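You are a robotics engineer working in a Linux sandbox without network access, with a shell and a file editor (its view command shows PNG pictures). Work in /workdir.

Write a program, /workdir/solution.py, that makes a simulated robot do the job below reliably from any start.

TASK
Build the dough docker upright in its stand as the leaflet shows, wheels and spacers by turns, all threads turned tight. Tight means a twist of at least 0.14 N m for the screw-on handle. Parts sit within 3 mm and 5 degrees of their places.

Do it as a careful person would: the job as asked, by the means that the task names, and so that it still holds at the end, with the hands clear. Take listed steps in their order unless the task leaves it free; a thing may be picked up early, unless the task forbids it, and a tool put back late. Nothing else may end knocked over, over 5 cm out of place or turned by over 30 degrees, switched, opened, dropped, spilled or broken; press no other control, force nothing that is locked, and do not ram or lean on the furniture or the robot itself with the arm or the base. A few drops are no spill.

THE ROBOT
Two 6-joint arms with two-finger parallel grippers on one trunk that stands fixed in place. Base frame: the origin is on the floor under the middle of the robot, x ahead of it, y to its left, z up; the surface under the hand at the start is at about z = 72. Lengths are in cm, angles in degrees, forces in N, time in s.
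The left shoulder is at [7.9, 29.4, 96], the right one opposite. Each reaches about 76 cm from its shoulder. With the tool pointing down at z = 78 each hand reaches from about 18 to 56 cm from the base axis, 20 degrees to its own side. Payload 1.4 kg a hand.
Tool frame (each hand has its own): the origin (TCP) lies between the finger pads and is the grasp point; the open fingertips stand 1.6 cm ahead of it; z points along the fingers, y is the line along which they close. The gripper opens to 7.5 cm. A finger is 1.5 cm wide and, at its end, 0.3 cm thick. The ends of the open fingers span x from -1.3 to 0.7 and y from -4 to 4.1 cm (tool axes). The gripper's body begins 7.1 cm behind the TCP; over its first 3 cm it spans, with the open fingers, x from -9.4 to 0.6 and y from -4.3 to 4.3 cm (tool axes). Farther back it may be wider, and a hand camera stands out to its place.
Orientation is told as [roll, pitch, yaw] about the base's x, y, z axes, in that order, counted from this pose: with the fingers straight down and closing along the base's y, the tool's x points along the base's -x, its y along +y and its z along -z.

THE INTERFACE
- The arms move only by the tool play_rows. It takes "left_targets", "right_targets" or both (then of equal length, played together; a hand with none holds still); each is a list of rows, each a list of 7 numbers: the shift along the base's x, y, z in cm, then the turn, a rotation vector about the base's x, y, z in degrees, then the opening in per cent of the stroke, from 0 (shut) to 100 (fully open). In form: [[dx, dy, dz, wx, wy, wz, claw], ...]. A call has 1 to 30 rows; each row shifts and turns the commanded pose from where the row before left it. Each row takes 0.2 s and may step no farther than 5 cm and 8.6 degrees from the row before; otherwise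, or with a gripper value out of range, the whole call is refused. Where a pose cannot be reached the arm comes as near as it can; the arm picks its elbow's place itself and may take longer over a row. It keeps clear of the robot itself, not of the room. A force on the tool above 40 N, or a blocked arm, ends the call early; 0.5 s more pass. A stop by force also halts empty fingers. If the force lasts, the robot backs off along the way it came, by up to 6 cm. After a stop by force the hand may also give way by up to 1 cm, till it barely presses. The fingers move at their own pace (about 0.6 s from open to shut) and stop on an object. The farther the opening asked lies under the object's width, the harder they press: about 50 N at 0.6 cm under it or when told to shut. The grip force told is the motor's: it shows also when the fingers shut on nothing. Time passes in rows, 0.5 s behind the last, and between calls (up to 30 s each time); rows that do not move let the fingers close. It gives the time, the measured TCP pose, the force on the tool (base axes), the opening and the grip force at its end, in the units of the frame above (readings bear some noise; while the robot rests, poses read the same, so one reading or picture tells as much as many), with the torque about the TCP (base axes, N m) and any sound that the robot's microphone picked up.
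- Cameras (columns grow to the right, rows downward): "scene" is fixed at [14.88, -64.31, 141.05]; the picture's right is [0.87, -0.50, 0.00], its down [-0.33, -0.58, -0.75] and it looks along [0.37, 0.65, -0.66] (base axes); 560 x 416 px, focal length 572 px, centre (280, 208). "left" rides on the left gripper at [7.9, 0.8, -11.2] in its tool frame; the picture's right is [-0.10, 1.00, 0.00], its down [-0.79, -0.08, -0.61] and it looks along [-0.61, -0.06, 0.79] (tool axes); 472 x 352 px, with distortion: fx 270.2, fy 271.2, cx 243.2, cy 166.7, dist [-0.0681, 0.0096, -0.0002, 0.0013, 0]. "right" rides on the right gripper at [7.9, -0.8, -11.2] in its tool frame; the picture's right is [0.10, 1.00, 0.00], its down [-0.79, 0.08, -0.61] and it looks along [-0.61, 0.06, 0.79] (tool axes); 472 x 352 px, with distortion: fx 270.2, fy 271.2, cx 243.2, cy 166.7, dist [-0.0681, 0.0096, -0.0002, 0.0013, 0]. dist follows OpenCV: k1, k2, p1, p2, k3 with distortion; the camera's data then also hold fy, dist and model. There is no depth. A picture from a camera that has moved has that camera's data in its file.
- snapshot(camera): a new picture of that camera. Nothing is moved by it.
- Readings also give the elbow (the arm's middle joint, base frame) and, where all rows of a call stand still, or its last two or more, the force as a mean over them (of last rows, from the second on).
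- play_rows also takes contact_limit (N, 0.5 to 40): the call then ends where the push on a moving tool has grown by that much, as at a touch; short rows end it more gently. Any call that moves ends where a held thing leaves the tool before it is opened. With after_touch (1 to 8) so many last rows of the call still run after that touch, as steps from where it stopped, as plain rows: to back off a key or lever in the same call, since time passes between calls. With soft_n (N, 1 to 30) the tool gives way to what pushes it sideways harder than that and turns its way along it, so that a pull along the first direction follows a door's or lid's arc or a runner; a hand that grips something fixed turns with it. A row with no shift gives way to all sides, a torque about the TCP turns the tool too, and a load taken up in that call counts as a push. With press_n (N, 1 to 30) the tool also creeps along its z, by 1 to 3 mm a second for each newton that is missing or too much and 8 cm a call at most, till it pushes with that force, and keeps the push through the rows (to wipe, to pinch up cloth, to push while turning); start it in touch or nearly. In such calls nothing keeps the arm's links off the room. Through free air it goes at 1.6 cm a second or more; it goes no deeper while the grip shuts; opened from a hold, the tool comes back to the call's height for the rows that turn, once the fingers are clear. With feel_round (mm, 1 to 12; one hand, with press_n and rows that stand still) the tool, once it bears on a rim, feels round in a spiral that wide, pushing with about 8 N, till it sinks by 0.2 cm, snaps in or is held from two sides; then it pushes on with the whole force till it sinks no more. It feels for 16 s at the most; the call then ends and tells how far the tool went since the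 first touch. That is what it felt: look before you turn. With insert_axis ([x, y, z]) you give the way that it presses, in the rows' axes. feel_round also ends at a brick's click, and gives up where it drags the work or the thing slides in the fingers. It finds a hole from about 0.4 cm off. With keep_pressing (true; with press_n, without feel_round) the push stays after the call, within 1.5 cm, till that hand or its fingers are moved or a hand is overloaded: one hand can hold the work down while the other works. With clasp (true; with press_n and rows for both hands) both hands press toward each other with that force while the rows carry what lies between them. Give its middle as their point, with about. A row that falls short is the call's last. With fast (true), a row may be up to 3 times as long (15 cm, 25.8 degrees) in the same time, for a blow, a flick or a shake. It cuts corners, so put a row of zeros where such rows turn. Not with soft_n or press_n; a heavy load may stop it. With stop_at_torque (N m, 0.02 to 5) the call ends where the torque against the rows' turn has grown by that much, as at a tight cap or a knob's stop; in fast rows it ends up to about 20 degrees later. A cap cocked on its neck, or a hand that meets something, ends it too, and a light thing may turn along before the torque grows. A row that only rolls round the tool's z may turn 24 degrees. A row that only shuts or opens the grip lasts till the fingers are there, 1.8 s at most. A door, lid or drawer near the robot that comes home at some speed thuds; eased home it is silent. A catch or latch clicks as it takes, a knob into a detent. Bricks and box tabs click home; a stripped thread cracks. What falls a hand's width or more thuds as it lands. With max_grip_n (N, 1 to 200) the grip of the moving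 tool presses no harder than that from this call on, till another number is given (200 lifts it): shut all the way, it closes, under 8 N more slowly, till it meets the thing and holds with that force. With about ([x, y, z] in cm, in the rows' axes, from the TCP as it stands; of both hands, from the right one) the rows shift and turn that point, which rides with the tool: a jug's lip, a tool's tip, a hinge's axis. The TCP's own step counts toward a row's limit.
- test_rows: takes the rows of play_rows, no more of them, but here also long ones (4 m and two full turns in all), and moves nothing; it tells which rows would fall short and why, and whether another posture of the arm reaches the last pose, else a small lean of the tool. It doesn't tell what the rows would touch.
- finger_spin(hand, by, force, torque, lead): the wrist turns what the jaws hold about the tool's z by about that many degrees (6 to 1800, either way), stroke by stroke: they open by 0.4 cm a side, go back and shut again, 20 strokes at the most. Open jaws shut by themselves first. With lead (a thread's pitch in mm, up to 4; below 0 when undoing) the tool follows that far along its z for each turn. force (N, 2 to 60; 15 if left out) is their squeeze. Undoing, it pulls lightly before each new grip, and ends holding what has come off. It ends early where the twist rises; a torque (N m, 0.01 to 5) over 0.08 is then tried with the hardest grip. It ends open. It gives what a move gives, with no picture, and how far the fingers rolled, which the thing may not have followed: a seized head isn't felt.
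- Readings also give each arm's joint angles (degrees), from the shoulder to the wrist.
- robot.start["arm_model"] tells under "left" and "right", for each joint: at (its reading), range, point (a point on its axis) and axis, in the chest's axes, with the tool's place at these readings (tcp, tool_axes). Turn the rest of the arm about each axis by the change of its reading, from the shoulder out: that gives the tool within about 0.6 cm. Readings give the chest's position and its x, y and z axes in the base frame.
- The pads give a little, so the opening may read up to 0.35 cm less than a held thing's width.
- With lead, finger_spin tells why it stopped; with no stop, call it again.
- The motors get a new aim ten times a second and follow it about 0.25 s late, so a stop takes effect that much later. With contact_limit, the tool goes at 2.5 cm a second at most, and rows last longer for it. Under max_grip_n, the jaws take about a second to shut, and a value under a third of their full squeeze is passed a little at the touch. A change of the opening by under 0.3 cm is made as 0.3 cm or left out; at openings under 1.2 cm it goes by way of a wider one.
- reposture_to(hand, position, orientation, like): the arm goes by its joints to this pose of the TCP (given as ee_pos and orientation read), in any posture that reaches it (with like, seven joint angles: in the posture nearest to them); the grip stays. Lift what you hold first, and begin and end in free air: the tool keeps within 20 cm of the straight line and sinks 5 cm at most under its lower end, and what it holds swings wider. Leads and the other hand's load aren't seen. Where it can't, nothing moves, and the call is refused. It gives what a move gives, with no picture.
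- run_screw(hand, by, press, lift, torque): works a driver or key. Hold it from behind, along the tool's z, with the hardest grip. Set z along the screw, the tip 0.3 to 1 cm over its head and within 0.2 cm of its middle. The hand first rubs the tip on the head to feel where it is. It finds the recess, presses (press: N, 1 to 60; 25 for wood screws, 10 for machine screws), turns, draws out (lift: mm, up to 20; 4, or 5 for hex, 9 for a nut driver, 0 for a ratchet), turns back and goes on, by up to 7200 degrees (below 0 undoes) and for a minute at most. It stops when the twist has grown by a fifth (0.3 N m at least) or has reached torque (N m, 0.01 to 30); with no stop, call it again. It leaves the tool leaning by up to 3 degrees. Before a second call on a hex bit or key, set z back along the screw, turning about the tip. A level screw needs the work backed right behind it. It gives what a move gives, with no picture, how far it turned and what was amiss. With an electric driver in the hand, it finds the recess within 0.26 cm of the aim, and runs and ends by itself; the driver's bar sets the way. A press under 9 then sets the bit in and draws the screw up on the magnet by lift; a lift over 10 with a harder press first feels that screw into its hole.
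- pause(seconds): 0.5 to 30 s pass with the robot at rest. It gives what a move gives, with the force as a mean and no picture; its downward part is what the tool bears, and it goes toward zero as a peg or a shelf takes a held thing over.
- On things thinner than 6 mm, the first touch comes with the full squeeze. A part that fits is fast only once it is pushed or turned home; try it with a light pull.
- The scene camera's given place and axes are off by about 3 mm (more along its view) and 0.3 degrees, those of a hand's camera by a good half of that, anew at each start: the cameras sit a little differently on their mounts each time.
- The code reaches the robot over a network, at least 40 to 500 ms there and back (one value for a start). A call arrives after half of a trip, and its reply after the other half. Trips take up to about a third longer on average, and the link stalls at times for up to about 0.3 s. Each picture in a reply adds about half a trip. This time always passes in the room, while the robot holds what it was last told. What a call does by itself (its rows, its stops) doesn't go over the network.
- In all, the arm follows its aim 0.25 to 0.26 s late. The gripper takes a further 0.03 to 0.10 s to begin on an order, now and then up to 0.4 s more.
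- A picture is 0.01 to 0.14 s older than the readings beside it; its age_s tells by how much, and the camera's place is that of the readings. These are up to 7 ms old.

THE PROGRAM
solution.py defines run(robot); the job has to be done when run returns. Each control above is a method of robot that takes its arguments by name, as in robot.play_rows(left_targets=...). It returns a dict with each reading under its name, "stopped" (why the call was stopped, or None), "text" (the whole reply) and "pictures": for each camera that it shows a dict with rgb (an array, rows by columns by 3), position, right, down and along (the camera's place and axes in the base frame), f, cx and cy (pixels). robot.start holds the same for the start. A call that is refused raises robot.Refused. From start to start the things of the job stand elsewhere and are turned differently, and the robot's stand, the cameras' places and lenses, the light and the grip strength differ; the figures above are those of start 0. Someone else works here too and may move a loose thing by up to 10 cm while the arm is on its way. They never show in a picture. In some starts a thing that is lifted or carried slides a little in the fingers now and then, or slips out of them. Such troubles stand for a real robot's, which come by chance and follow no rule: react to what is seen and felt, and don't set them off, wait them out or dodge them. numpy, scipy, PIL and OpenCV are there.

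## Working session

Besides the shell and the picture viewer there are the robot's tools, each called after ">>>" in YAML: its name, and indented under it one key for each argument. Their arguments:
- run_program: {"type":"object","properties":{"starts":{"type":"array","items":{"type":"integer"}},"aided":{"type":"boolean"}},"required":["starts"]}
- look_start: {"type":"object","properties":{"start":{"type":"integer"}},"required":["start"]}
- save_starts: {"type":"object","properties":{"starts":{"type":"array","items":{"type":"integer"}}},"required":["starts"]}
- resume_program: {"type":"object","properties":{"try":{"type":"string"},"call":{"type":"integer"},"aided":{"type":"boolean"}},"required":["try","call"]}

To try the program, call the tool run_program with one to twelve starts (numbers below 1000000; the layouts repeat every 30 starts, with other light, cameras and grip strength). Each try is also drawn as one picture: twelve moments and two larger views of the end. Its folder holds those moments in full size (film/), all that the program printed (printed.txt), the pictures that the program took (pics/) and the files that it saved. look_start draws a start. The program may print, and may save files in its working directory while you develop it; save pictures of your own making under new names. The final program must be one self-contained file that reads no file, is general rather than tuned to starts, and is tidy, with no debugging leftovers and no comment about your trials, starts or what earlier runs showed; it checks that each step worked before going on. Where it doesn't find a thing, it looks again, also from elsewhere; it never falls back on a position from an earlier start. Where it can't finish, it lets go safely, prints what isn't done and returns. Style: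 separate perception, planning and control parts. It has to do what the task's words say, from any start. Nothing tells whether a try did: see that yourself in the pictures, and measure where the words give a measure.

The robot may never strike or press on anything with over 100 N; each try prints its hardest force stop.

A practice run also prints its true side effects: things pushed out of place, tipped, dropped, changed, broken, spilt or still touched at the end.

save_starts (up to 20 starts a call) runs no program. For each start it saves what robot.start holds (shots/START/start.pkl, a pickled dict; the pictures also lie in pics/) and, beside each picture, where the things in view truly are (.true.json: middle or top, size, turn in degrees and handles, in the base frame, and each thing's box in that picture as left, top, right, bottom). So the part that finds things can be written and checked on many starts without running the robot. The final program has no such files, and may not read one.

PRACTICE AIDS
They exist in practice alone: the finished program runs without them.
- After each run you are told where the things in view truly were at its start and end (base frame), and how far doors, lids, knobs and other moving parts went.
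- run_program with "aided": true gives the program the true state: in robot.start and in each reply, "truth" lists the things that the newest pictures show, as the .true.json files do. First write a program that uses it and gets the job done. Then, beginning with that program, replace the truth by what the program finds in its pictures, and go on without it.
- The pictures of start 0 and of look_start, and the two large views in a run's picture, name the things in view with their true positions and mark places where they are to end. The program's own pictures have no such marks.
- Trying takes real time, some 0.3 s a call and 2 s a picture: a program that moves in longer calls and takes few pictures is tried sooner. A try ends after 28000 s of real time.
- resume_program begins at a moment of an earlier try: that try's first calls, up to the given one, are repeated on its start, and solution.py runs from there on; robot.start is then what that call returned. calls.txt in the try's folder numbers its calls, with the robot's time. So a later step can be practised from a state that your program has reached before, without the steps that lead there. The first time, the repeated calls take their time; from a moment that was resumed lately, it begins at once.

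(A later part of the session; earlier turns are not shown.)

>>> run_program:
  starts: [0,1,2,3,4,5,6,7,8,9,10,11]
  aided: true

```text
start 0: the program ran to its end; ended at 18 s after 13 calls; force stops 0; side effects: none; picture: runs/014_start0/film.png
truly, at the start (base frame, cm): docker stand middle [43.4, 7.6, 74.6], turned -30.0 degrees; docker spindle middle [40.6, -26.4, 83.9], turned -88.0 degrees; spiked wheel middle [32.1, 27.2, 73.9], turned -109.0 degrees; red spacer middle [51.2, -29.5, 73.5], turned -88.0 degrees; spiked wheel middle [34.3, 38.2, 73.9], turned -27.0 degrees; red spacer middle [27.0, -9.5, 73.5], turned 71.0 degrees; spiked wheel middle [54.8, 47.5, 73.9], turned -63.0 degrees; red spacer middle [26.1, -16.3, 73.5], turned -21.0 degrees; spiked wheel middle [45.8, 43.8, 73.9], turned -158.0 degrees; red spacer middle [46.9, -25.3, 73.5], turned -43.0 degrees; spiked wheel middle [48.8, 34.5, 73.9], turned 156.0 degrees; screw-on handle middle [45.7, -20.2, 74.2], turned 102.0 degrees; docker parts board middle [38.3, -19.5, 73.7], turned -88.0 degrees; spiked wheel board middle [43.2, 39.1, 72.5], turned -91.0 degrees; docker leaflet middle [69.8, -14.8, 85.3], turned -90.0 degrees
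truly, at the end (base frame, cm): docker stand middle [43.4, 7.6, 74.6], turned -30.0 degrees; docker spindle middle [40.6, -26.4, 83.9], turned -88.0 degrees; spiked wheel middle [32.1, 27.2, 73.9], turned -109.0 degrees; red spacer middle [51.2, -29.5, 73.5], turned -88.0 degrees; spiked wheel middle [34.3, 38.2, 73.9], turned -27.0 degrees; red spacer middle [27.0, -9.5, 73.5], turned 71.0 degrees; spiked wheel middle [54.8, 47.5, 73.9], turned -63.0 degrees; red spacer middle [26.1, -16.3, 73.5], turned -21.0 degrees; spiked wheel middle [45.8, 43.8, 73.9], turned -158.0 degrees; red spacer middle [46.9, -25.3, 73.5], turned -43.0 degrees; spiked wheel middle [48.8, 34.5, 73.9], turned 156.0 degrees; screw-on handle middle [45.7, -20.2, 74.2], turned 102.0 degrees; spiked wheel board middle [43.2, 39.1, 72.5], turned -91.0 degrees; docker parts board middle [38.3, -19.5, 73.7], turned -88.0 degrees; red towel middle [44.9, 65.2, 74.2], its own corners [[40.6, 54.7, 74.6], [53.8, 58.7, 72.3], [45.9, 61.4, 78.0], [35.0, 76.0, 72.3]], 19% lying open
[]
[]
[]
[]

start 1: the program ran to its end; ended at 19 s after 13 calls; force stops 0; side effects: none; picture: runs/014_start1/film.png
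truly, at the start (base frame, cm): docker stand middle [41.4, 3.4, 74.6], turned -78.0 degrees; docker spindle middle [46.7, -30.6, 83.9], turned -87.0 degrees; spiked wheel middle [40.0, 23.8, 73.9], turned 118.0 degrees; red spacer middle [58.2, -31.2, 73.5], turned 153.0 degrees; spiked wheel middle [43.9, 35.7, 73.9], turned 113.0 degrees; red spacer middle [35.5, -10.9, 73.5], turned 60.0 degrees; spiked wheel middle [62.6, 36.9, 73.9], turned -70.0 degrees; red spacer middle [35.8, -23.5, 73.5], turned -30.0 degrees; spiked wheel middle [53.8, 31.6, 73.9], turned -56.0 degrees; red spacer middle [53.5, -26.8, 73.5], turned 121.0 degrees; spiked wheel middle [48.4, 21.3, 73.9], turned -6.0 degrees; screw-on handle middle [59.0, -12.0, 74.2], turned -21.0 degrees; docker parts board middle [44.4, -23.7, 73.7], turned -87.0 degrees; spiked wheel board middle [50.1, 30.1, 72.5], turned -98.0 degrees; docker leaflet middle [78.8, -18.5, 85.3], turned -92.0 degrees
truly, at the end (base frame, cm): docker stand middle [41.4, 3.4, 74.6], turned -78.0 degrees; docker spindle middle [46.7, -30.6, 83.9], turned -87.0 degrees; spiked wheel middle [40.0, 23.8, 73.9], turned 118.0 degrees; red spacer middle [58.2, -31.2, 73.5], turned 153.0 degrees; spiked wheel middle [43.9, 35.7, 73.9], turned 113.0 degrees; red spacer middle [35.5, -10.9, 73.5], turned 60.0 degrees; spiked wheel middle [62.6, 36.9, 73.9], turned -70.0 degrees; red spacer middle [35.8, -23.5, 73.5], turned -30.0 degrees; spiked wheel middle [53.8, 31.6, 73.9], turned -56.0 degrees; red spacer middle [53.5, -26.8, 73.5], turned 121.0 degrees; spiked wheel middle [48.4, 21.3, 73.9], turned -6.0 degrees; screw-on handle middle [59.0, -12.0, 74.2], turned -21.0 degrees; docker parts board middle [44.4, -23.7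, 73.7], turned -87.0 degrees; spiked wheel board middle [50.1, 30.1, 72.5], turned -98.0 degrees; red towel middle [49.9, 60.2, 74.2], its own corners [[45.6, 49.7, 74.6], [58.8, 53.7, 72.3], [50.9, 56.4, 78.0], [40.0, 70.9, 72.3]], 19% lying open
[]
[]
[]
[]

start 2: the program ran to its end; ended at 22 s after 13 calls; force stops 0; side effects: none; picture: runs/014_start2/film.png
truly, at the start (base frame, cm): docker stand middle [34.7, 8.7, 74.6], turned -116.0 degrees; docker spindle middle [37.1, -25.3, 83.9], turned -92.0 degrees; spiked wheel middle [35.2, 25.0, 73.9], turned 28.0 degrees; red spacer middle [47.5, -29.2, 73.5], turned -92.0 degrees; spiked wheel middle [27.5, 35.3, 73.9], turned -141.0 degrees; red spacer middle [25.0, -12.3, 73.5], turned 83.0 degrees; spiked wheel middle [49.2, 42.9, 73.9], turned 46.0 degrees; red spacer middle [31.1, -18.6, 73.5], turned -163.0 degrees; spiked wheel middle [39.8, 40.5, 73.9], turned -46.0 degrees; red spacer middle [50.8, -23.3, 73.5], turned 0.0 degrees; spiked wheel middle [46.6, 26.4, 73.9], turned -11.0 degrees; screw-on handle middle [44.8, -11.5, 74.2], turned -14.0 degrees; docker parts board middle [35.3, -18.3, 73.7], turned -92.0 degrees; spiked wheel board middle [36.4, 38.4, 72.5], turned -88.0 degrees; docker leaflet middle [71.6, -8.5, 85.3], turned -90.0 degrees
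truly, at the end (base frame, cm): docker stand middle [34.7, 8.7, 74.6], turned -116.0 degrees; docker spindle middle [37.1, -25.3, 83.9], turned -92.0 degrees; spiked wheel middle [35.2, 25.0, 73.9], turned 28.0 degrees; red spacer middle [47.5, -29.2, 73.5], turned -92.0 degrees; spiked wheel middle [27.5, 35.3, 73.9], turned -141.0 degrees; red spacer middle [25.0, -12.3, 73.5], turned 83.0 degrees; spiked wheel middle [49.2, 42.9, 73.9], turned 46.0 degrees; red spacer middle [31.1, -18.6, 73.5], turned -163.0 degrees; spiked wheel middle [39.8, 40.5, 73.9], turned -46.0 degrees; red spacer middle [50.8, -23.3, 73.5], turned 0.0 degrees; spiked wheel middle [46.6, 26.4, 73.9], turned -11.0 degrees; screw-on handle middle [44.8, -11.5, 74.2], turned -14.0 degrees; spiked wheel board middle [36.4, 38.4, 72.5], turned -88.0 degrees; docker parts board middle [35.3, -18.3, 73.7], turned -92.0 degrees; red towel middle [39.9, 65.2, 74.2], its own corners [[35.6, 54.7, 74.6], [48.8, 58.7, 72.3], [40.9, 61.4, 78.0], [30.0, 76.0, 72.3]], 19% lying open
[]
[]
[]
[]

start 3: the program ran to its end; ended at 19 s after 13 calls; force stops 0; side effects: none; picture: runs/014_start3/film.png
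truly, at the start (base frame, cm): docker stand middle [37.9, -0.2, 74.6], turned 177.0 degrees; docker spindle middle [34.7, -33.6, 83.9], turned -89.0 degrees; spiked wheel middle [28.9, 14.2, 73.5], turned 105.0 degrees; red spacer middle [40.7, -36.7, 73.5], turned 33.0 degrees; spiked wheel middle [27.3, 29.8, 73.9], turned -152.0 degrees; red spacer middle [28.7, -20.8, 73.5], turned -165.0 degrees; spiked wheel middle [48.4, 33.4, 73.9], turned -92.0 degrees; spiked wheel middle [40.5, 31.3, 73.9], turned -147.0 degrees; red spacer middle [43.7, -29.1, 73.5], turned 74.0 degrees; spiked wheel middle [37.7, 18.4, 73.9], turned 37.0 degrees; screw-on handle middle [45.0, -16.7, 74.2], turned -65.0 degrees; docker parts board middle [32.6, -26.7, 73.7], turned -89.0 degrees; spiked wheel board middle [35.5, 29.0, 72.5], turned -90.0 degrees; docker leaflet middle [64.6, -20.7, 85.3], turned -92.0 degrees
truly, at the end (base frame, cm): docker stand middle [37.9, -0.2, 74.6], turned 177.0 degrees; docker spindle middle [34.7, -33.6, 83.9], turned -89.0 degrees; spiked wheel middle [28.9, 14.2, 73.5], turned 105.0 degrees; red spacer middle [40.7, -36.7, 73.5], turned 33.0 degrees; spiked wheel middle [27.3, 29.8, 73.9], turned -152.0 degrees; red spacer middle [28.7, -20.8, 73.5], turned -165.0 degrees; spiked wheel middle [48.4, 33.4, 73.9], turned -92.0 degrees; spiked wheel middle [40.5, 31.3, 73.9], turned -147.0 degrees; red spacer middle [43.7, -29.1, 73.5], turned 74.0 degrees; spiked wheel middle [37.7, 18.4, 73.9], turned 37.0 degrees; screw-on handle middle [45.0, -16.7, 74.2], turned -65.0 degrees; docker parts board middle [32.6, -26.7, 73.7], turned -89.0 degrees; spiked wheel board middle [35.5, 29.0, 72.5], turned -90.0 degrees; red towel middle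 [39.9, 55.2, 74.2], its own corners [[35.6, 44.7, 74.6], [48.8, 48.7, 72.3], [40.9, 51.4, 78.0], [30.0, 66.0, 72.3]], 19% lying open; docker leaflet middle [64.6, -20.7, 85.3], turned -92.0 degrees
[]
[]
[]
[]

start 4: the program ran to its end; ended at 20 s after 13 calls; force stops 0; side effects: none; picture: runs/014_start4/film.png
truly, at the start (base frame, cm): docker stand middle [40.6, -12.1, 74.6], turned -125.0 degrees; docker spindle middle [42.5, -46.0, 83.9], turned -90.0 degrees; spiked wheel middle [40.9, 4.9, 73.9], turned 168.0 degrees; red spacer middle [51.4, -49.9, 73.5], turned 14.0 degrees; spiked wheel middle [37.1, 19.9, 73.9], turned -73.0 degrees; red spacer middle [31.2, -31.8, 73.5], turned -147.0 degrees; spiked wheel middle [56.7, 28.9, 73.9], turned 175.0 degrees; red spacer middle [28.7, -40.7, 73.5], turned 159.0 degrees; spiked wheel middle [45.3, 24.9, 73.9], turned -75.0 degrees; red spacer middle [52.6, -45.5, 73.5], turned 149.0 degrees; spiked wheel middle [46.9, 15.2, 73.9], turned -171.0 degrees; screw-on handle middle [39.5, -29.3, 74.2], turned 35.0 degrees; spiked wheel board middle [43.2, 18.2, 72.5], turned -87.0 degrees; docker parts board middle [40.5, -39.0, 73.7], turned -90.0 degrees
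truly, at the end (base frame, cm): docker stand middle [40.6, -12.1, 74.6], turned -125.0 degrees; docker spindle middle [42.5, -46.0, 83.9], turned -90.0 degrees; spiked wheel middle [40.9, 4.9, 73.9], turned 168.0 degrees; red spacer middle [51.4, -49.9, 73.5], turned 14.0 degrees; spiked wheel middle [37.1, 19.9, 73.9], turned -73.0 degrees; red spacer middle [31.2, -31.8, 73.5], turned -147.0 degrees; spiked wheel middle [56.7, 28.9, 73.9], turned 175.0 degrees; red spacer middle [28.7, -40.7, 73.5], turned 159.0 degrees; spiked wheel middle [45.3, 24.9, 73.9], turned -75.0 degrees; red spacer middle [52.6, -45.5, 73.5], turned 149.0 degrees; spiked wheel middle [46.9, 15.2, 73.9], turned -171.0 degrees; screw-on handle middle [39.5, -29.3, 74.2], turned 35.0 degrees; docker parts board middle [40.5, -39.0, 73.7], turned -90.0 degrees; red towel middle [44.9, 45.2, 74.2], its own corners [[40.6, 34.7, 74.6], [53.8, 38.7, 72.3], [45.9, 41.4, 78.0], [35.0, 56.0, 72.3]], 19% lying open; spiked wheel board middle [43.2, 18.2, 72.5], turned -87.0 degrees
[]
[]
[]
[]

start 5: the program ran to its end; ended at 19 s after 13 calls; force stops 0; side effects: none; picture: runs/014_start5/film.png
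truly, at the start (base frame, cm): docker stand middle [36.7, 4.4, 74.6], turned -124.0 degrees; docker spindle middle [36.3, -32.0, 83.9], turned -87.0 degrees; spiked wheel middle [28.9, 22.7, 73.9], turned -77.0 degrees; red spacer middle [48.1, -33.8, 73.5], turned -133.0 degrees; spiked wheel middle [28.5, 35.9, 73.9], turned -77.0 degrees; red spacer middle [33.3, -12.5, 73.5], turned -161.0 degrees; spiked wheel middle [48.4, 39.6, 73.9], turned -82.0 degrees; red spacer middle [31.4, -25.1, 73.5], turned -21.0 degrees; spiked wheel middle [38.0, 35.8, 73.9], turned -49.0 degrees; red spacer middle [43.1, -32.2, 73.5], turned 131.0 degrees; spiked wheel middle [36.7, 23.9, 73.9], turned 102.0 degrees; screw-on handle middle [34.8, -17.8, 74.2], turned 143.0 degrees; docker parts board middle [34.0, -25.1, 73.7], turned -87.0 degrees; spiked wheel board middle [34.4, 33.8, 72.5], turned -91.0 degrees; docker leaflet middle [66.0, -18.1, 85.3], turned -90.0 degrees
truly, at the end (base frame, cm): docker stand middle [36.7, 4.4, 74.6], turned -124.0 degrees; docker spindle middle [36.3, -32.0, 83.9], turned -87.0 degrees; spiked wheel middle [28.9, 22.7, 73.9], turned -77.0 degrees; red spacer middle [48.1, -33.8, 73.5], turned -133.0 degrees; spiked wheel middle [28.5, 35.9, 73.9], turned -77.0 degrees; red spacer middle [33.3, -12.5, 73.5], turned -161.0 degrees; spiked wheel middle [48.4, 39.6, 73.9], turned -82.0 degrees; red spacer middle [31.4, -25.1, 73.5], turned -21.0 degrees; spiked wheel middle [38.0, 35.8, 73.9], turned -49.0 degrees; red spacer middle [43.1, -32.2, 73.5], turned 131.0 degrees; spiked wheel middle [36.7, 23.9, 73.9], turned 102.0 degrees; screw-on handle middle [34.8, -17.8, 74.2], turned 143.0 degrees; spiked wheel board middle [34.4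, 33.8, 72.5], turned -91.0 degrees; docker parts board middle [34.0, -25.1, 73.7], turned -87.0 degrees; red towel middle [39.9, 60.2, 74.2], its own corners [[35.6, 49.7, 74.6], [48.8, 53.7, 72.3], [40.9, 56.4, 78.0], [30.0, 71.0, 72.3]], 19% lying open
[]
[]
[]
[]

start 6: the program ran to its end; ended at 21 s after 13 calls; force stops 0; side effects: none; picture: runs/014_start6/film.png
truly, at the start (base frame, cm): docker stand middle [32.4, -11.3, 74.6], turned -62.0 degrees; docker spindle middle [36.4, -48.0, 83.9], turned -84.0 degrees; spiked wheel middle [25.4, 8.7, 73.9], turned 50.0 degrees; spiked wheel middle [28.5, 17.6, 73.9], turned 94.0 degrees; red spacer middle [21.1, -32.6, 73.5], turned -19.0 degrees; spiked wheel middle [46.2, 26.1, 73.9], turned -58.0 degrees; red spacer middle [25.2, -38.6, 73.5], turned -93.0 degrees; spiked wheel middle [37.6, 21.3, 73.9], turned -160.0 degrees; red spacer middle [45.7, -40.0, 73.5], turned -36.0 degrees; spiked wheel middle [44.1, 7.9, 73.9], turned 48.0 degrees; screw-on handle middle [36.5, -29.6, 74.2], turned -90.0 degrees; docker parts board middle [33.7, -41.2, 73.7], turned -84.0 degrees; spiked wheel board middle [35.2, 16.9, 72.5], turned -86.0 degrees; docker leaflet middle [65.2, -29.2, 85.3], turned -98.0 degrees
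truly, at the end (base frame, cm): docker stand middle [32.4, -11.3, 74.6], turned -62.0 degrees; docker spindle middle [36.4, -48.0, 83.9], turned -84.0 degrees; spiked wheel middle [25.4, 8.7, 73.9], turned 50.0 degrees; red spacer middle [47.9, -48.0, 73.5], turned -63.0 degrees; spiked wheel middle [28.5, 17.6, 73.9], turned 94.0 degrees; red spacer middle [21.1, -32.6, 73.5], turned -19.0 degrees; spiked wheel middle [46.2, 26.1, 73.9], turned -58.0 degrees; red spacer middle [25.2, -38.6, 73.5], turned -93.0 degrees; spiked wheel middle [37.6, 21.3, 73.9], turned -160.0 degrees; red spacer middle [45.7, -40.0, 73.5], turned -36.0 degrees; spiked wheel middle [44.1, 7.9, 73.9], turned 48.0 degrees; screw-on handle middle [36.5, -29.6, 74.2], turned -90.0 degrees; docker parts board middle [33.7, -41.2, 73.7], turned -84.0 degrees; red towel middle [39.9, 45.2, 74.2], its own corners [[35.6, 34.7, 74.6], [48.8, 38.7, 72.3], [40.9, 41.4, 78.0], [30.0, 56.0, 72.3]], 19% lying open; spiked wheel board middle [35.2, 16.9, 72.5], turned -86.0 degrees; docker leaflet middle [65.2, -29.2, 85.3], turned -98.0 degrees
[]
[]
[]
[]

start 7: the program ran to its end; ended at 17 s after 13 calls; force stops 0; side effects: none; picture: runs/014_start7/film.png
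truly, at the start (base frame, cm): docker stand middle [38.3, 0.2, 74.6], turned 38.0 degrees; docker spindle middle [34.8, -37.2, 83.9], turned -88.0 degrees; spiked wheel middle [28.2, 16.2, 73.9], turned -4.0 degrees; red spacer middle [40.1, -38.4, 73.5], turned -155.0 degrees; spiked wheel middle [33.0, 34.4, 73.9], turned -25.0 degrees; red spacer middle [26.1, -17.0, 73.5], turned 178.0 degrees; spiked wheel middle [51.6, 35.2, 73.9], turned -66.0 degrees; red spacer middle [22.2, -26.0, 73.5], turned 109.0 degrees; spiked wheel middle [37.4, 24.7, 73.9], turned 0.0 degrees; red spacer middle [46.9, -30.9, 73.5], turned 149.0 degrees; spiked wheel middle [42.7, 16.1, 73.9], turned 16.0 degrees; screw-on handle middle [36.2, -29.3, 74.2], turned -172.0 degrees; spiked wheel board middle [39.5, 27.5, 72.5], turned -94.0 degrees; docker parts board middle [32.6, -30.2, 73.7], turned -88.0 degrees; docker leaflet middle [70.9, -12.6, 85.3], turned -86.0 degrees
truly, at the end (base frame, cm): docker stand middle [38.3, 0.2, 74.6], turned 38.0 degrees; docker spindle middle [34.8, -37.2, 83.9], turned -88.0 degrees; spiked wheel middle [28.2, 16.2, 73.9], turned -4.0 degrees; red spacer middle [40.1, -38.4, 73.5], turned -155.0 degrees; spiked wheel middle [33.0, 34.4, 73.9], turned -25.0 degrees; red spacer middle [26.1, -17.0, 73.5], turned 178.0 degrees; spiked wheel middle [51.6, 35.2, 73.9], turned -66.0 degrees; red spacer middle [22.2, -26.0, 73.5], turned 109.0 degrees; spiked wheel middle [37.4, 24.7, 73.9], turned 0.0 degrees; red spacer middle [46.9, -30.9, 73.5], turned 149.0 degrees; spiked wheel middle [42.7, 16.1, 73.9], turned 16.0 degrees; screw-on handle middle [36.2, -29.3, 74.2], turned -172.0 degrees; docker parts board middle [32.6, -30.2,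 73.7], turned -88.0 degrees; spiked wheel board middle [39.5, 27.5, 72.5], turned -94.0 degrees; red towel middle [39.9, 55.2, 74.2], its own corners [[35.6, 44.7, 74.6], [48.8, 48.7, 72.3], [40.9, 51.4, 78.0], [30.0, 66.0, 72.3]], 19% lying open
[]
[]
[]
[]

start 8: the program ran to its end; ended at 22 s after 13 calls; force stops 0; side effects: none; picture: runs/014_start8/film.png
truly, at the start (base frame, cm): docker stand middle [37.0, 1.9, 74.6], turned -95.0 degrees; docker spindle middle [35.3, -35.0, 83.9], turned -92.0 degrees; spiked wheel middle [29.0, 14.5, 73.6], turned 91.0 degrees; red spacer middle [44.0, -38.2, 73.5], turned 9.0 degrees; spiked wheel middle [26.1, 35.7, 73.9], turned -21.0 degrees; red spacer middle [21.1, -18.6, 73.5], turned 14.0 degrees; spiked wheel middle [49.3, 37.7, 73.9], turned 154.0 degrees; red spacer middle [34.6, -29.7, 73.5], turned -173.0 degrees; spiked wheel middle [39.3, 31.2, 73.9], turned -47.0 degrees; red spacer middle [47.2, -34.1, 73.5], turned -125.0 degrees; spiked wheel middle [45.8, 21.2, 73.9], turned 54.0 degrees; screw-on handle middle [32.5, -19.8, 74.2], turned -66.0 degrees; spiked wheel board middle [35.8, 29.2, 72.5], turned -89.0 degrees; docker parts board middle [33.5, -27.9, 73.7], turned -92.0 degrees; docker leaflet middle [67.2, -13.0, 85.3], turned -86.0 degrees
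truly, at the end (base frame, cm): docker stand middle [37.0, 1.9, 74.6], turned -95.0 degrees; docker spindle middle [35.3, -35.0, 83.9], turned -92.0 degrees; spiked wheel middle [29.0, 14.5, 73.6], turned 91.0 degrees; red spacer middle [44.0, -38.2, 73.5], turned 9.0 degrees; spiked wheel middle [26.1, 35.7, 73.9], turned -21.0 degrees; red spacer middle [21.1, -18.6, 73.5], turned 14.0 degrees; spiked wheel middle [49.3, 37.7, 73.9], turned 154.0 degrees; red spacer middle [34.6, -29.7, 73.5], turned -173.0 degrees; spiked wheel middle [39.3, 31.2, 73.9], turned -47.0 degrees; red spacer middle [47.2, -34.1, 73.5], turned -125.0 degrees; spiked wheel middle [45.8, 21.2, 73.9], turned 54.0 degrees; screw-on handle middle [32.5, -19.8, 74.2], turned -66.0 degrees; docker parts board middle [33.5, -27.9, 73.7], turned -92.0 degrees; spiked wheel board middle [35.8, 29.2, 72.5], turned -89.0 degrees; red towel middle [39.9, 55.2, 74.2], its own corners [[35.6, 44.7, 74.6], [48.8, 48.7, 72.3], [40.9, 51.4, 78.0], [30.0, 66.0, 72.3]], 19% lying open
[]
[]
[]
[]

start 9: the program ran to its end; ended at 18 s after 13 calls; force stops 0; side effects: none; picture: runs/014_start9/film.png
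truly, at the start (base frame, cm): docker stand middle [38.7, 5.0, 74.6], turned 49.0 degrees; docker spindle middle [37.5, -31.0, 83.9], turned -90.0 degrees; spiked wheel middle [30.9, 20.9, 73.9], turned 59.0 degrees; red spacer middle [48.0, -34.5, 73.5], turned -90.0 degrees; spiked wheel middle [26.1, 30.1, 73.9], turned -34.0 degrees; red spacer middle [31.8, -11.2, 73.5], turned 91.0 degrees; spiked wheel middle [48.5, 39.2, 73.9], turned 72.0 degrees; red spacer middle [23.2, -27.3, 73.5], turned -93.0 degrees; spiked wheel middle [42.0, 28.4, 73.9], turned 101.0 degrees; red spacer middle [45.5, -29.9, 73.5], turned -169.0 degrees; spiked wheel middle [40.5, 19.4, 73.6], turned -25.0 degrees; screw-on handle middle [25.2, -11.8, 74.2], turned 43.0 degrees; docker parts board middle [35.5, -24.0, 73.7], turned -90.0 degrees; docker leaflet middle [63.9, -8.5, 85.3], turned -87.0 degrees; spiked wheel board middle [35.0, 34.0, 72.5], turned -90.0 degrees
truly, at the end (base frame, cm): docker stand middle [38.7, 5.0, 74.6], turned 49.0 degrees; docker spindle middle [37.5, -31.0, 83.9], turned -90.0 degrees; spiked wheel middle [30.9, 20.9, 73.9], turned 59.0 degrees; red spacer middle [48.0, -34.5, 73.5], turned -90.0 degrees; spiked wheel middle [26.1, 30.1, 73.9], turned -34.0 degrees; red spacer middle [31.8, -11.2, 73.5], turned 91.0 degrees; spiked wheel middle [48.5, 39.2, 73.9], turned 72.0 degrees; red spacer middle [23.2, -27.3, 73.5], turned -93.0 degrees; spiked wheel middle [42.0, 28.4, 73.9], turned 101.0 degrees; red spacer middle [45.5, -29.9, 73.5], turned -169.0 degrees; spiked wheel middle [40.5, 19.4, 73.6], turned -25.0 degrees; screw-on handle middle [25.2, -11.8, 74.2], turned 43.0 degrees; spiked wheel board middle [35.0, 34.0, 72.5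], turned -90.0 degrees; docker parts board middle [35.5, -24.0, 73.7], turned -90.0 degrees; red towel middle [39.9, 60.2, 74.2], its own corners [[35.6, 49.7, 74.6], [48.8, 53.7, 72.3], [40.9, 56.4, 78.0], [30.0, 71.0, 72.3]], 19% lying open
[]
[]
[]
[]

start 10: the program ran to its end; ended at 21 s after 13 calls; force stops 0; side effects: none; picture: runs/014_start10/film.png
truly, at the start (base frame, cm): docker stand middle [37.3, -6.0, 74.6], turned -170.0 degrees; docker spindle middle [37.5, -41.0, 83.9], turned -90.0 degrees; spiked wheel middle [24.9, 15.6, 73.9], turned 96.0 degrees; red spacer middle [43.0, -45.2, 73.5], turned 101.0 degrees; spiked wheel middle [26.4, 26.9, 73.9], turned -2.0 degrees; red spacer middle [28.8, -28.4, 73.5], turned -11.0 degrees; spiked wheel middle [51.7, 30.2, 73.5], turned 164.0 degrees; red spacer middle [23.5, -31.7, 73.5], turned 149.0 degrees; spiked wheel middle [39.1, 21.2, 73.9], turned 41.0 degrees; red spacer middle [45.3, -40.8, 73.5], turned 87.0 degrees; spiked wheel middle [43.4, 11.9, 73.9], turned 139.0 degrees; screw-on handle middle [48.9, -21.7, 74.2], turned 43.0 degrees; docker parts board middle [35.5, -34.0, 73.7], turned -90.0 degrees; spiked wheel board middle [34.8, 22.0, 72.5], turned -86.0 degrees; docker leaflet middle [68.8, -22.3, 85.3], turned -85.0 degrees
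truly, at the end (base frame, cm): docker stand middle [37.3, -6.0, 74.6], turned -170.0 degrees; docker spindle middle [37.5, -41.0, 83.9], turned -90.0 degrees; spiked wheel middle [24.9, 15.6, 73.9], turned 96.0 degrees; red spacer middle [43.0, -45.2, 73.5], turned 101.0 degrees; spiked wheel middle [26.4, 26.9, 73.9], turned -2.0 degrees; red spacer middle [28.8, -28.4, 73.5], turned -11.0 degrees; spiked wheel middle [51.7, 30.2, 73.5], turned 164.0 degrees; red spacer middle [23.5, -31.7, 73.5], turned 149.0 degrees; spiked wheel middle [39.1, 21.2, 73.9], turned 41.0 degrees; red spacer middle [45.3, -40.8, 73.5], turned 87.0 degrees; spiked wheel middle [43.4, 11.9, 73.9], turned 139.0 degrees; screw-on handle middle [48.9, -21.7, 74.2], turned 43.0 degrees; docker parts board middle [35.5, -34.0, 73.7], turned -90.0 degrees; spiked wheel board middle [34.8, 22.0, 72.5], turned -86.0 degrees; red towel middle [39.9, 50.2, 74.2], its own corners [[35.6, 39.7, 74.6], [48.8, 43.7, 72.3], [40.9, 46.4, 78.0], [30.0, 61.0, 72.3]], 19% lying open
[]
[]
[]
[]

start 11: the program ran to its end; ended at 17 s after 13 calls; force stops 0; side effects: none; picture: runs/014_start11/film.png
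truly, at the start (base frame, cm): docker stand middle [30.1, 9.6, 74.6], turned -119.0 degrees; docker spindle middle [34.7, -25.5, 83.9], turned -92.0 degrees; spiked wheel middle [29.5, 25.9, 73.9], turned 56.0 degrees; red spacer middle [45.1, -29.3, 73.5], turned -92.0 degrees; spiked wheel middle [28.5, 40.9, 73.9], turned 37.0 degrees; red spacer middle [25.6, -6.9, 73.5], turned -26.0 degrees; spiked wheel middle [50.0, 45.5, 73.9], turned -59.0 degrees; red spacer middle [26.8, -18.6, 73.5], turned 138.0 degrees; spiked wheel middle [40.5, 42.2, 73.9], turned 7.0 degrees; red spacer middle [45.3, -22.8, 73.5], turned -92.0 degrees; spiked wheel middle [40.6, 31.9, 73.9], turned 174.0 degrees; screw-on handle middle [41.1, -26.0, 74.2], turned 62.0 degrees; docker parts board middle [32.9, -18.4, 73.7], turned -92.0 degrees; spiked wheel board middle [38.9, 36.4, 72.5], turned -87.0 degrees; docker leaflet middle [63.8, -5.6, 85.3], turned -96.0 degrees
truly, at the end (base frame, cm): docker stand middle [30.1, 9.6, 74.6], turned -119.0 degrees; docker spindle middle [34.7, -25.5, 83.9], turned -92.0 degrees; spiked wheel middle [29.5, 25.9, 73.9], turned 56.0 degrees; red spacer middle [45.1, -29.3, 73.5], turned -92.0 degrees; spiked wheel middle [28.5, 40.9, 73.9], turned 37.0 degrees; red spacer middle [25.6, -6.9, 73.5], turned -26.0 degrees; spiked wheel middle [50.0, 45.5, 73.9], turned -59.0 degrees; red spacer middle [26.8, -18.6, 73.5], turned 138.0 degrees; spiked wheel middle [40.5, 42.2, 73.9], turned 7.0 degrees; red spacer middle [45.3, -22.8, 73.5], turned -92.0 degrees; spiked wheel middle [40.6, 31.9, 73.9], turned 174.0 degrees; screw-on handle middle [41.1, -26.0, 74.2], turned 62.0 degrees; spiked wheel board middle [38.9, 36.4, 72.5],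 turned -87.0 degrees; docker parts board middle [32.9, -18.4, 73.7], turned -92.0 degrees; red towel middle [39.9, 65.2, 74.2], its own corners [[35.6, 54.7, 74.6], [48.8, 58.7, 72.3], [40.9, 61.4, 78.0], [30.0, 76.0, 72.3]], 19% lying open
[]
[]
[]
[]
```

```bash
cd /workdir && ls && wc -l src/*.py && cat src/a_geometry.py src/b_kinematics.py
```

```text
__pycache__
an2.py
an4.py
build.py
cal1.py
cal2.pkl
cal2.py
cal3.py
cams3.pkl
dbg.py
dev.py
devkit.py
dims.py
grip1.py
kin.py
last.sh
mk.sh
mont.py
old_a_geometry.py
old_b_edges.py
old_c_shapes.py
p1.py
p2.py
p3.py
p4.py
p5.py
pcommon.py
pics
runs
shots
solution.py
src
start0
tools.py
v
  203 src/a_geometry.py
   86 src/b_kinematics.py
  245 src/d_edges.py
   96 src/e_models.py
  114 src/f_belief.py
   64 src/g_eyes.py
  145 src/h_planning.py
  127 src/i_control.py
 1080 total
import functools
import itertools

import cv2
import numpy as np
from scipy import ndimage
from scipy.spatial import ConvexHull
from scipy.spatial.transform import Rotation

# ======================================================================================
# Geometry. Lengths are in cm, angles in degrees, poses are 4 x 4 matrices.
# ======================================================================================

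UP = np.array([0.0, 0.0, 1.0])
FINGERS_DOWN = np.diag([-1.0, 1.0, -1.0])


def unit(v):
    v = np.asarray(v, float)
    return v / (np.linalg.norm(v, axis=-1, keepdims=True) + 1e-12)


def rotation(vector):
    return cv2.Rodrigues(np.radians(np.asarray(vector, float)))[0]


def rotation_vector(matrix):
    return Rotation.from_matrix(matrix[:3, :3]).as_rotvec(degrees=True)


def pose(position=(0, 0, 0), axes=None):
    result = np.eye(4)
    result[:3, 3] = position
    if axes is not None:
        result[:3, :3] = axes
    return result


def turn(x=0.0, y=0.0, z=0.0):
    return pose(axes=rotation([x, y, z]))


def shift(x=0.0, y=0.0, z=0.0):
    return pose([x, y, z])


def nudge(six):
    """A shift (first three numbers) and a turn (last three) as one pose."""
    return pose(six[:3], rotation(six[3:6]))


def nudge_of(p):
    return np.append(p[:3, 3], rotation_vector(p))


def inverse(p):
    return pose(-p[:3, :3].T @ p[:3, 3], p[:3, :3].T)


def carry(p, points):
    return np.asarray(points, float) @ p[:3, :3].T + p[:3, 3]


def skew(v):
    return np.array([[0, -v[2], v[1]], [v[2], 0, -v[0]], [-v[1], v[0], 0]])


def adjoint(p):
    """The matrix that restates a small nudge in p's own axes in the axes that p is given in."""
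    axes = p[:3, :3]
    return np.block([[axes, np.radians(skew(p[:3, 3]) @ axes)], [np.zeros((3, 3)), axes]])


def square_up(matrix):
    u, _, v = np.linalg.svd(np.asarray(matrix, float))
    return u @ v


def angle_between(a, b):
    return np.degrees(np.arccos(np.clip(unit(a) @ unit(b), -1, 1)))


def swing(a, b):
    """The shortest rotation that takes direction a to direction b."""
    return rotation(unit(np.cross(a, b)) * angle_between(a, b))


def spins(axis, angles):
    """Rotations about one axis by an array of angles."""
    k, a = skew(axis), np.radians(angles)[..., None, None]
    return np.eye(3) + np.sin(a) * k + (1 - np.cos(a)) * (k @ k)


def angle_about(axis, a, b):
    """The turn about axis that takes the directions a toward the directions b."""
    return np.degrees(np.arctan2(np.cross(a, b) @ axis, (a * b).sum(-1) - (a @ axis) * (b @ axis)))


def heading(v):
    return np.degrees(np.arctan2(v[1], v[0]))


def wrap(angle, period=360.0):
    return (angle + period / 2) % period - period / 2


class Solid:
    """A convex body, given by its corners."""

    def __init__(self, corners, material='plain', creases=True):
        self.corners = np.asarray(corners, float)
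        self.material, self.creases = material, creases
        self.hull = ConvexHull(self.corners)
        self.planes = np.unique(self.hull.equations.round(5), axis=0)
        self.middle = self.corners.mean(0)
        self.radius = np.linalg.norm(self.corners - self.middle, axis=1).max()

    def moved(self, p):
        return Solid(carry(p, self.corners), self.material, self.creases)

    def edges(self):
        """Each edge with the normals of its two faces."""
        hull = self.hull
        for i, neighbours in enumerate(hull.neighbors):
            for k, j in enumerate(neighbours):
                if i < j and hull.equations[i, :3] @ hull.equations[j, :3] < 0.99999:
                    a, b = self.corners[np.delete(hull.simplices[i], k)]
                    yield a, b, hull.equations[i, :3], hull.equations[j, :3]

    def hides(self, points, eye, margin=0.0):
        """Which points have this body, grown by margin, between them and the eye."""
        start = points @ self.planes[:, :3].T + self.planes[:, 3] - margin
        rate = (self.planes[:, :3] @ eye + self.planes[:, 3] - margin) - start
        rate = np.where(np.abs(rate) < 1e-9, 1e-9, rate)
        crossing = -start / rate
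        enter = np.where(rate < 0, crossing, 0).max(axis=1)
        leave = np.where(rate > 0, crossing, 1).min(axis=1)
        return enter < leave

    def skin(self, spacing):
        """Points spread over the surface, about spacing apart."""
        points = []
        for triangle in self.corners[self.hull.simplices]:
            n = int(np.ceil(2 * np.ptp(triangle, axis=0).max() / spacing))
            points += [np.array([i, j, n - i - j]) @ triangle / n for i in range(n + 1) for j in range(n + 1 - i)]
        points = np.vstack([self.corners, points])
        first = np.unique(np.round(points / spacing), axis=0, return_index=True)[1]
        return points[np.union1d(first, np.arange(len(self.corners)))]


class Block:
    """An obstacle: a box of given half sizes, grown by a radius round its z (a cylinder if they are 0)."""

    def __init__(self, place, half, radius=0.0):
        self.place, self.half, self.radius = place, np.asarray(half, float), radius

    def moved(self, p):
        return Block(p @ self.place, self.half, self.radius)

    def distance(self, points):
        """The distance of points from the block; below 0 inside."""
        x, y, z = np.moveaxis(np.abs((points - self.place[:3, 3]) @ self.place[:3, :3]) - self.half, -1, 0)
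        side = np.hypot(np.maximum(x, 0), np.maximum(y, 0)) + np.minimum(np.maximum(x, y), 0) - self.radius
        return np.hypot(np.maximum(side, 0), np.maximum(z, 0)) + np.minimum(np.maximum(side, z), 0)


def box(length, width, bottom, top):
    return Block(shift(z=(bottom + top) / 2), [length / 2, width / 2, (top - bottom) / 2])


def drum(radius, bottom, top):
    return Block(shift(z=(bottom + top) / 2), [0, 0, (top - bottom) / 2], radius)


def rod(a, b, radius):
    return Block(pose((a + b) / 2, swing(UP, b - a)), [0, 0, (np.linalg.norm(b - a) + radius) / 2], radius)


def circle(radius, sides=32):
    a = np.arange(sides) * 2 * np.pi / sides
    return np.stack([np.cos(a), np.sin(a)], 1) * radius * 2 / (1 + np.cos(np.pi / sides))


def rectangle(length, width, corner=0.0):
    signs = np.array([[1, 1], [-1, 1], [-1, -1], [1, -1]])
    if not corner:
        return signs * [length / 2, width / 2]
    a = np.radians(np.arange(4)[:, None] * 90 + np.arange(5) * 22.5)
    centres = signs * [length / 2 - corner, width / 2 - corner]
    return (centres[:, None] + corner * np.stack([np.cos(a), np.sin(a)], 2)).reshape(-1, 2)


def lift(outline, z):
    return np.column_stack([outline, np.full(len(outline), z)])


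def stack(layers, material='plain', creases=True):
    """The convex body spanned by outlines at given heights."""
    return Solid(np.vstack([lift(outline, z) for outline, z in layers]), material, creases)


def prism(outline, bottom, top, material='plain', creases=True):
    return stack([(outline, bottom), (outline, top)], material, creases)


# ======================================================================================
# The robot's build: joints and gripper.
# ======================================================================================

HANDS = ('left', 'right')
JOINTS = [0, 1, 3, 4, 5, 6]
STROKE = 7.5


def other(hand):
    return HANDS[hand == 'left']


class Kinematics:
    """One arm: a turn about the vertical, three parallel pitch joints, a wrist yaw and a roll."""

    def __init__(self, model, chest):
        self.at, self.range = (np.array(model[key], float)[JOINTS] for key in ('at', 'range'))
        self.points = np.array(model['point'], float)[JOINTS] + chest
        self.axes = unit(np.array(model['axis'], float)[JOINTS])
        self.tool = pose(np.add(model['tcp'], chest), square_up(np.transpose(model['tool_axes'])))
        self.wrist = self.points[4] + self.axes[4] * (self.axes[4] @ (self.points[5] - self.points[4]))

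    def links(self, joints):
        """How each of the six links is moved from the model's posture, for arrays of joint angles."""
        turns = np.asarray(joints, float) - self.at
        moves, total = [], np.eye(4)
        for k in range(6):
            step = np.zeros(turns.shape[:-1] + (4, 4))
            step[..., :3, :3] = spins(self.axes[k], turns[..., k])
            step[..., :3, 3] = self.points[k] - step[..., :3, :3] @ self.points[k]
            step[..., 3, 3] = 1
            total = total @ step
            moves.append(total)
        return moves

    def forward(self, joints):
        return self.links(joints)[5] @ self.tool

    def screws(self, joints):
        """The nudge of the tool, in base axes about the base's origin, for one degree of each joint."""
        links = self.links(joints)
        axes = np.array([link[:3, :3] @ axis for link, axis in zip(links, self.axes)])
        points = np.array([carry(link, point) for link, point in zip(links, self.points)])
        return np.vstack([np.radians(np.cross(points, axes)).T, axes.T])

    def skeleton(self, joints):
        """The places of shoulder, elbow, wrist pitch joint, wrist centre and wrist yaw motor."""
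        links = self.links(joints)
        marks = zip((1, 2, 3, 3, 3), (*self.points[1:4], self.wrist, self.points[4]))
        return np.stack([links[k][..., :3, :3] @ point + links[k][..., :3, 3] for k, point in marks], axis=-2)

    def solve(self, tools):
        """The joint angles for tool poses; NaN where the arm is too short or too long."""
        moves = np.asarray(tools) @ inverse(self.tool)
        upright, pitch, _, _, yaw, roll = self.axes
        base, shoulder, elbow, hinge = self.points[:4]

        def turned(rotations, vectors):
            return (rotations @ vectors[..., None])[..., 0]

        wrist = moves[..., :3, :3] @ self.wrist + moves[..., :3, 3] - base
        outward = np.cross(pitch, UP)
        first = wrap(angle_about(upright, outward, wrist) + self.at[0]) - self.at[0]
        undo = spins(upright, -first)
        rest = undo @ moves[..., :3, :3]
        pointing = rest @ roll
        sense = np.sign(np.cross(yaw, pitch) @ roll)
        fifth = sense * (np.degrees(np.arccos(np.clip(pointing @ pitch, -1, 1))) - angle_between(roll, pitch))
        total = angle_about(pitch, spins(yaw, fifth) @ roll, pointing)
        rolled = np.swapaxes(spins(pitch, total) @ spins(yaw, fifth), -1, -2) @ rest
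        sixth = angle_about(roll, yaw, rolled @ yaw)
        target = turned(undo, wrist) + base - spins(pitch, total) @ (self.wrist - hinge) - shoulder
        upper, fore = elbow - shoulder, hinge - elbow
        cosine = ((target ** 2).sum(-1) - upper @ upper - fore @ fore) / (2 * np.sqrt(upper @ upper * (fore @ fore)))
        bend = np.degrees(np.arccos(np.where(np.abs(cosine) <= 1, cosine, np.nan)))
        third = bend - angle_about(pitch, upper, fore)
        second = angle_about(pitch, upper + spins(pitch, third) @ fore, target)
        return wrap(self.at + np.stack([first, second, third, total - second - third, fifth, sixth], axis=-1))

    def slack(self, joints):
        """How many degrees lie between each posture and the nearest joint limit; -99 if there is none."""
        room = np.minimum(joints - self.range[:, 0], self.range[:, 1] - joints) - [0, 0, 12, 0, 8, 0]
        return np.nan_to_num(room.min(-1), nan=-99.0)
```

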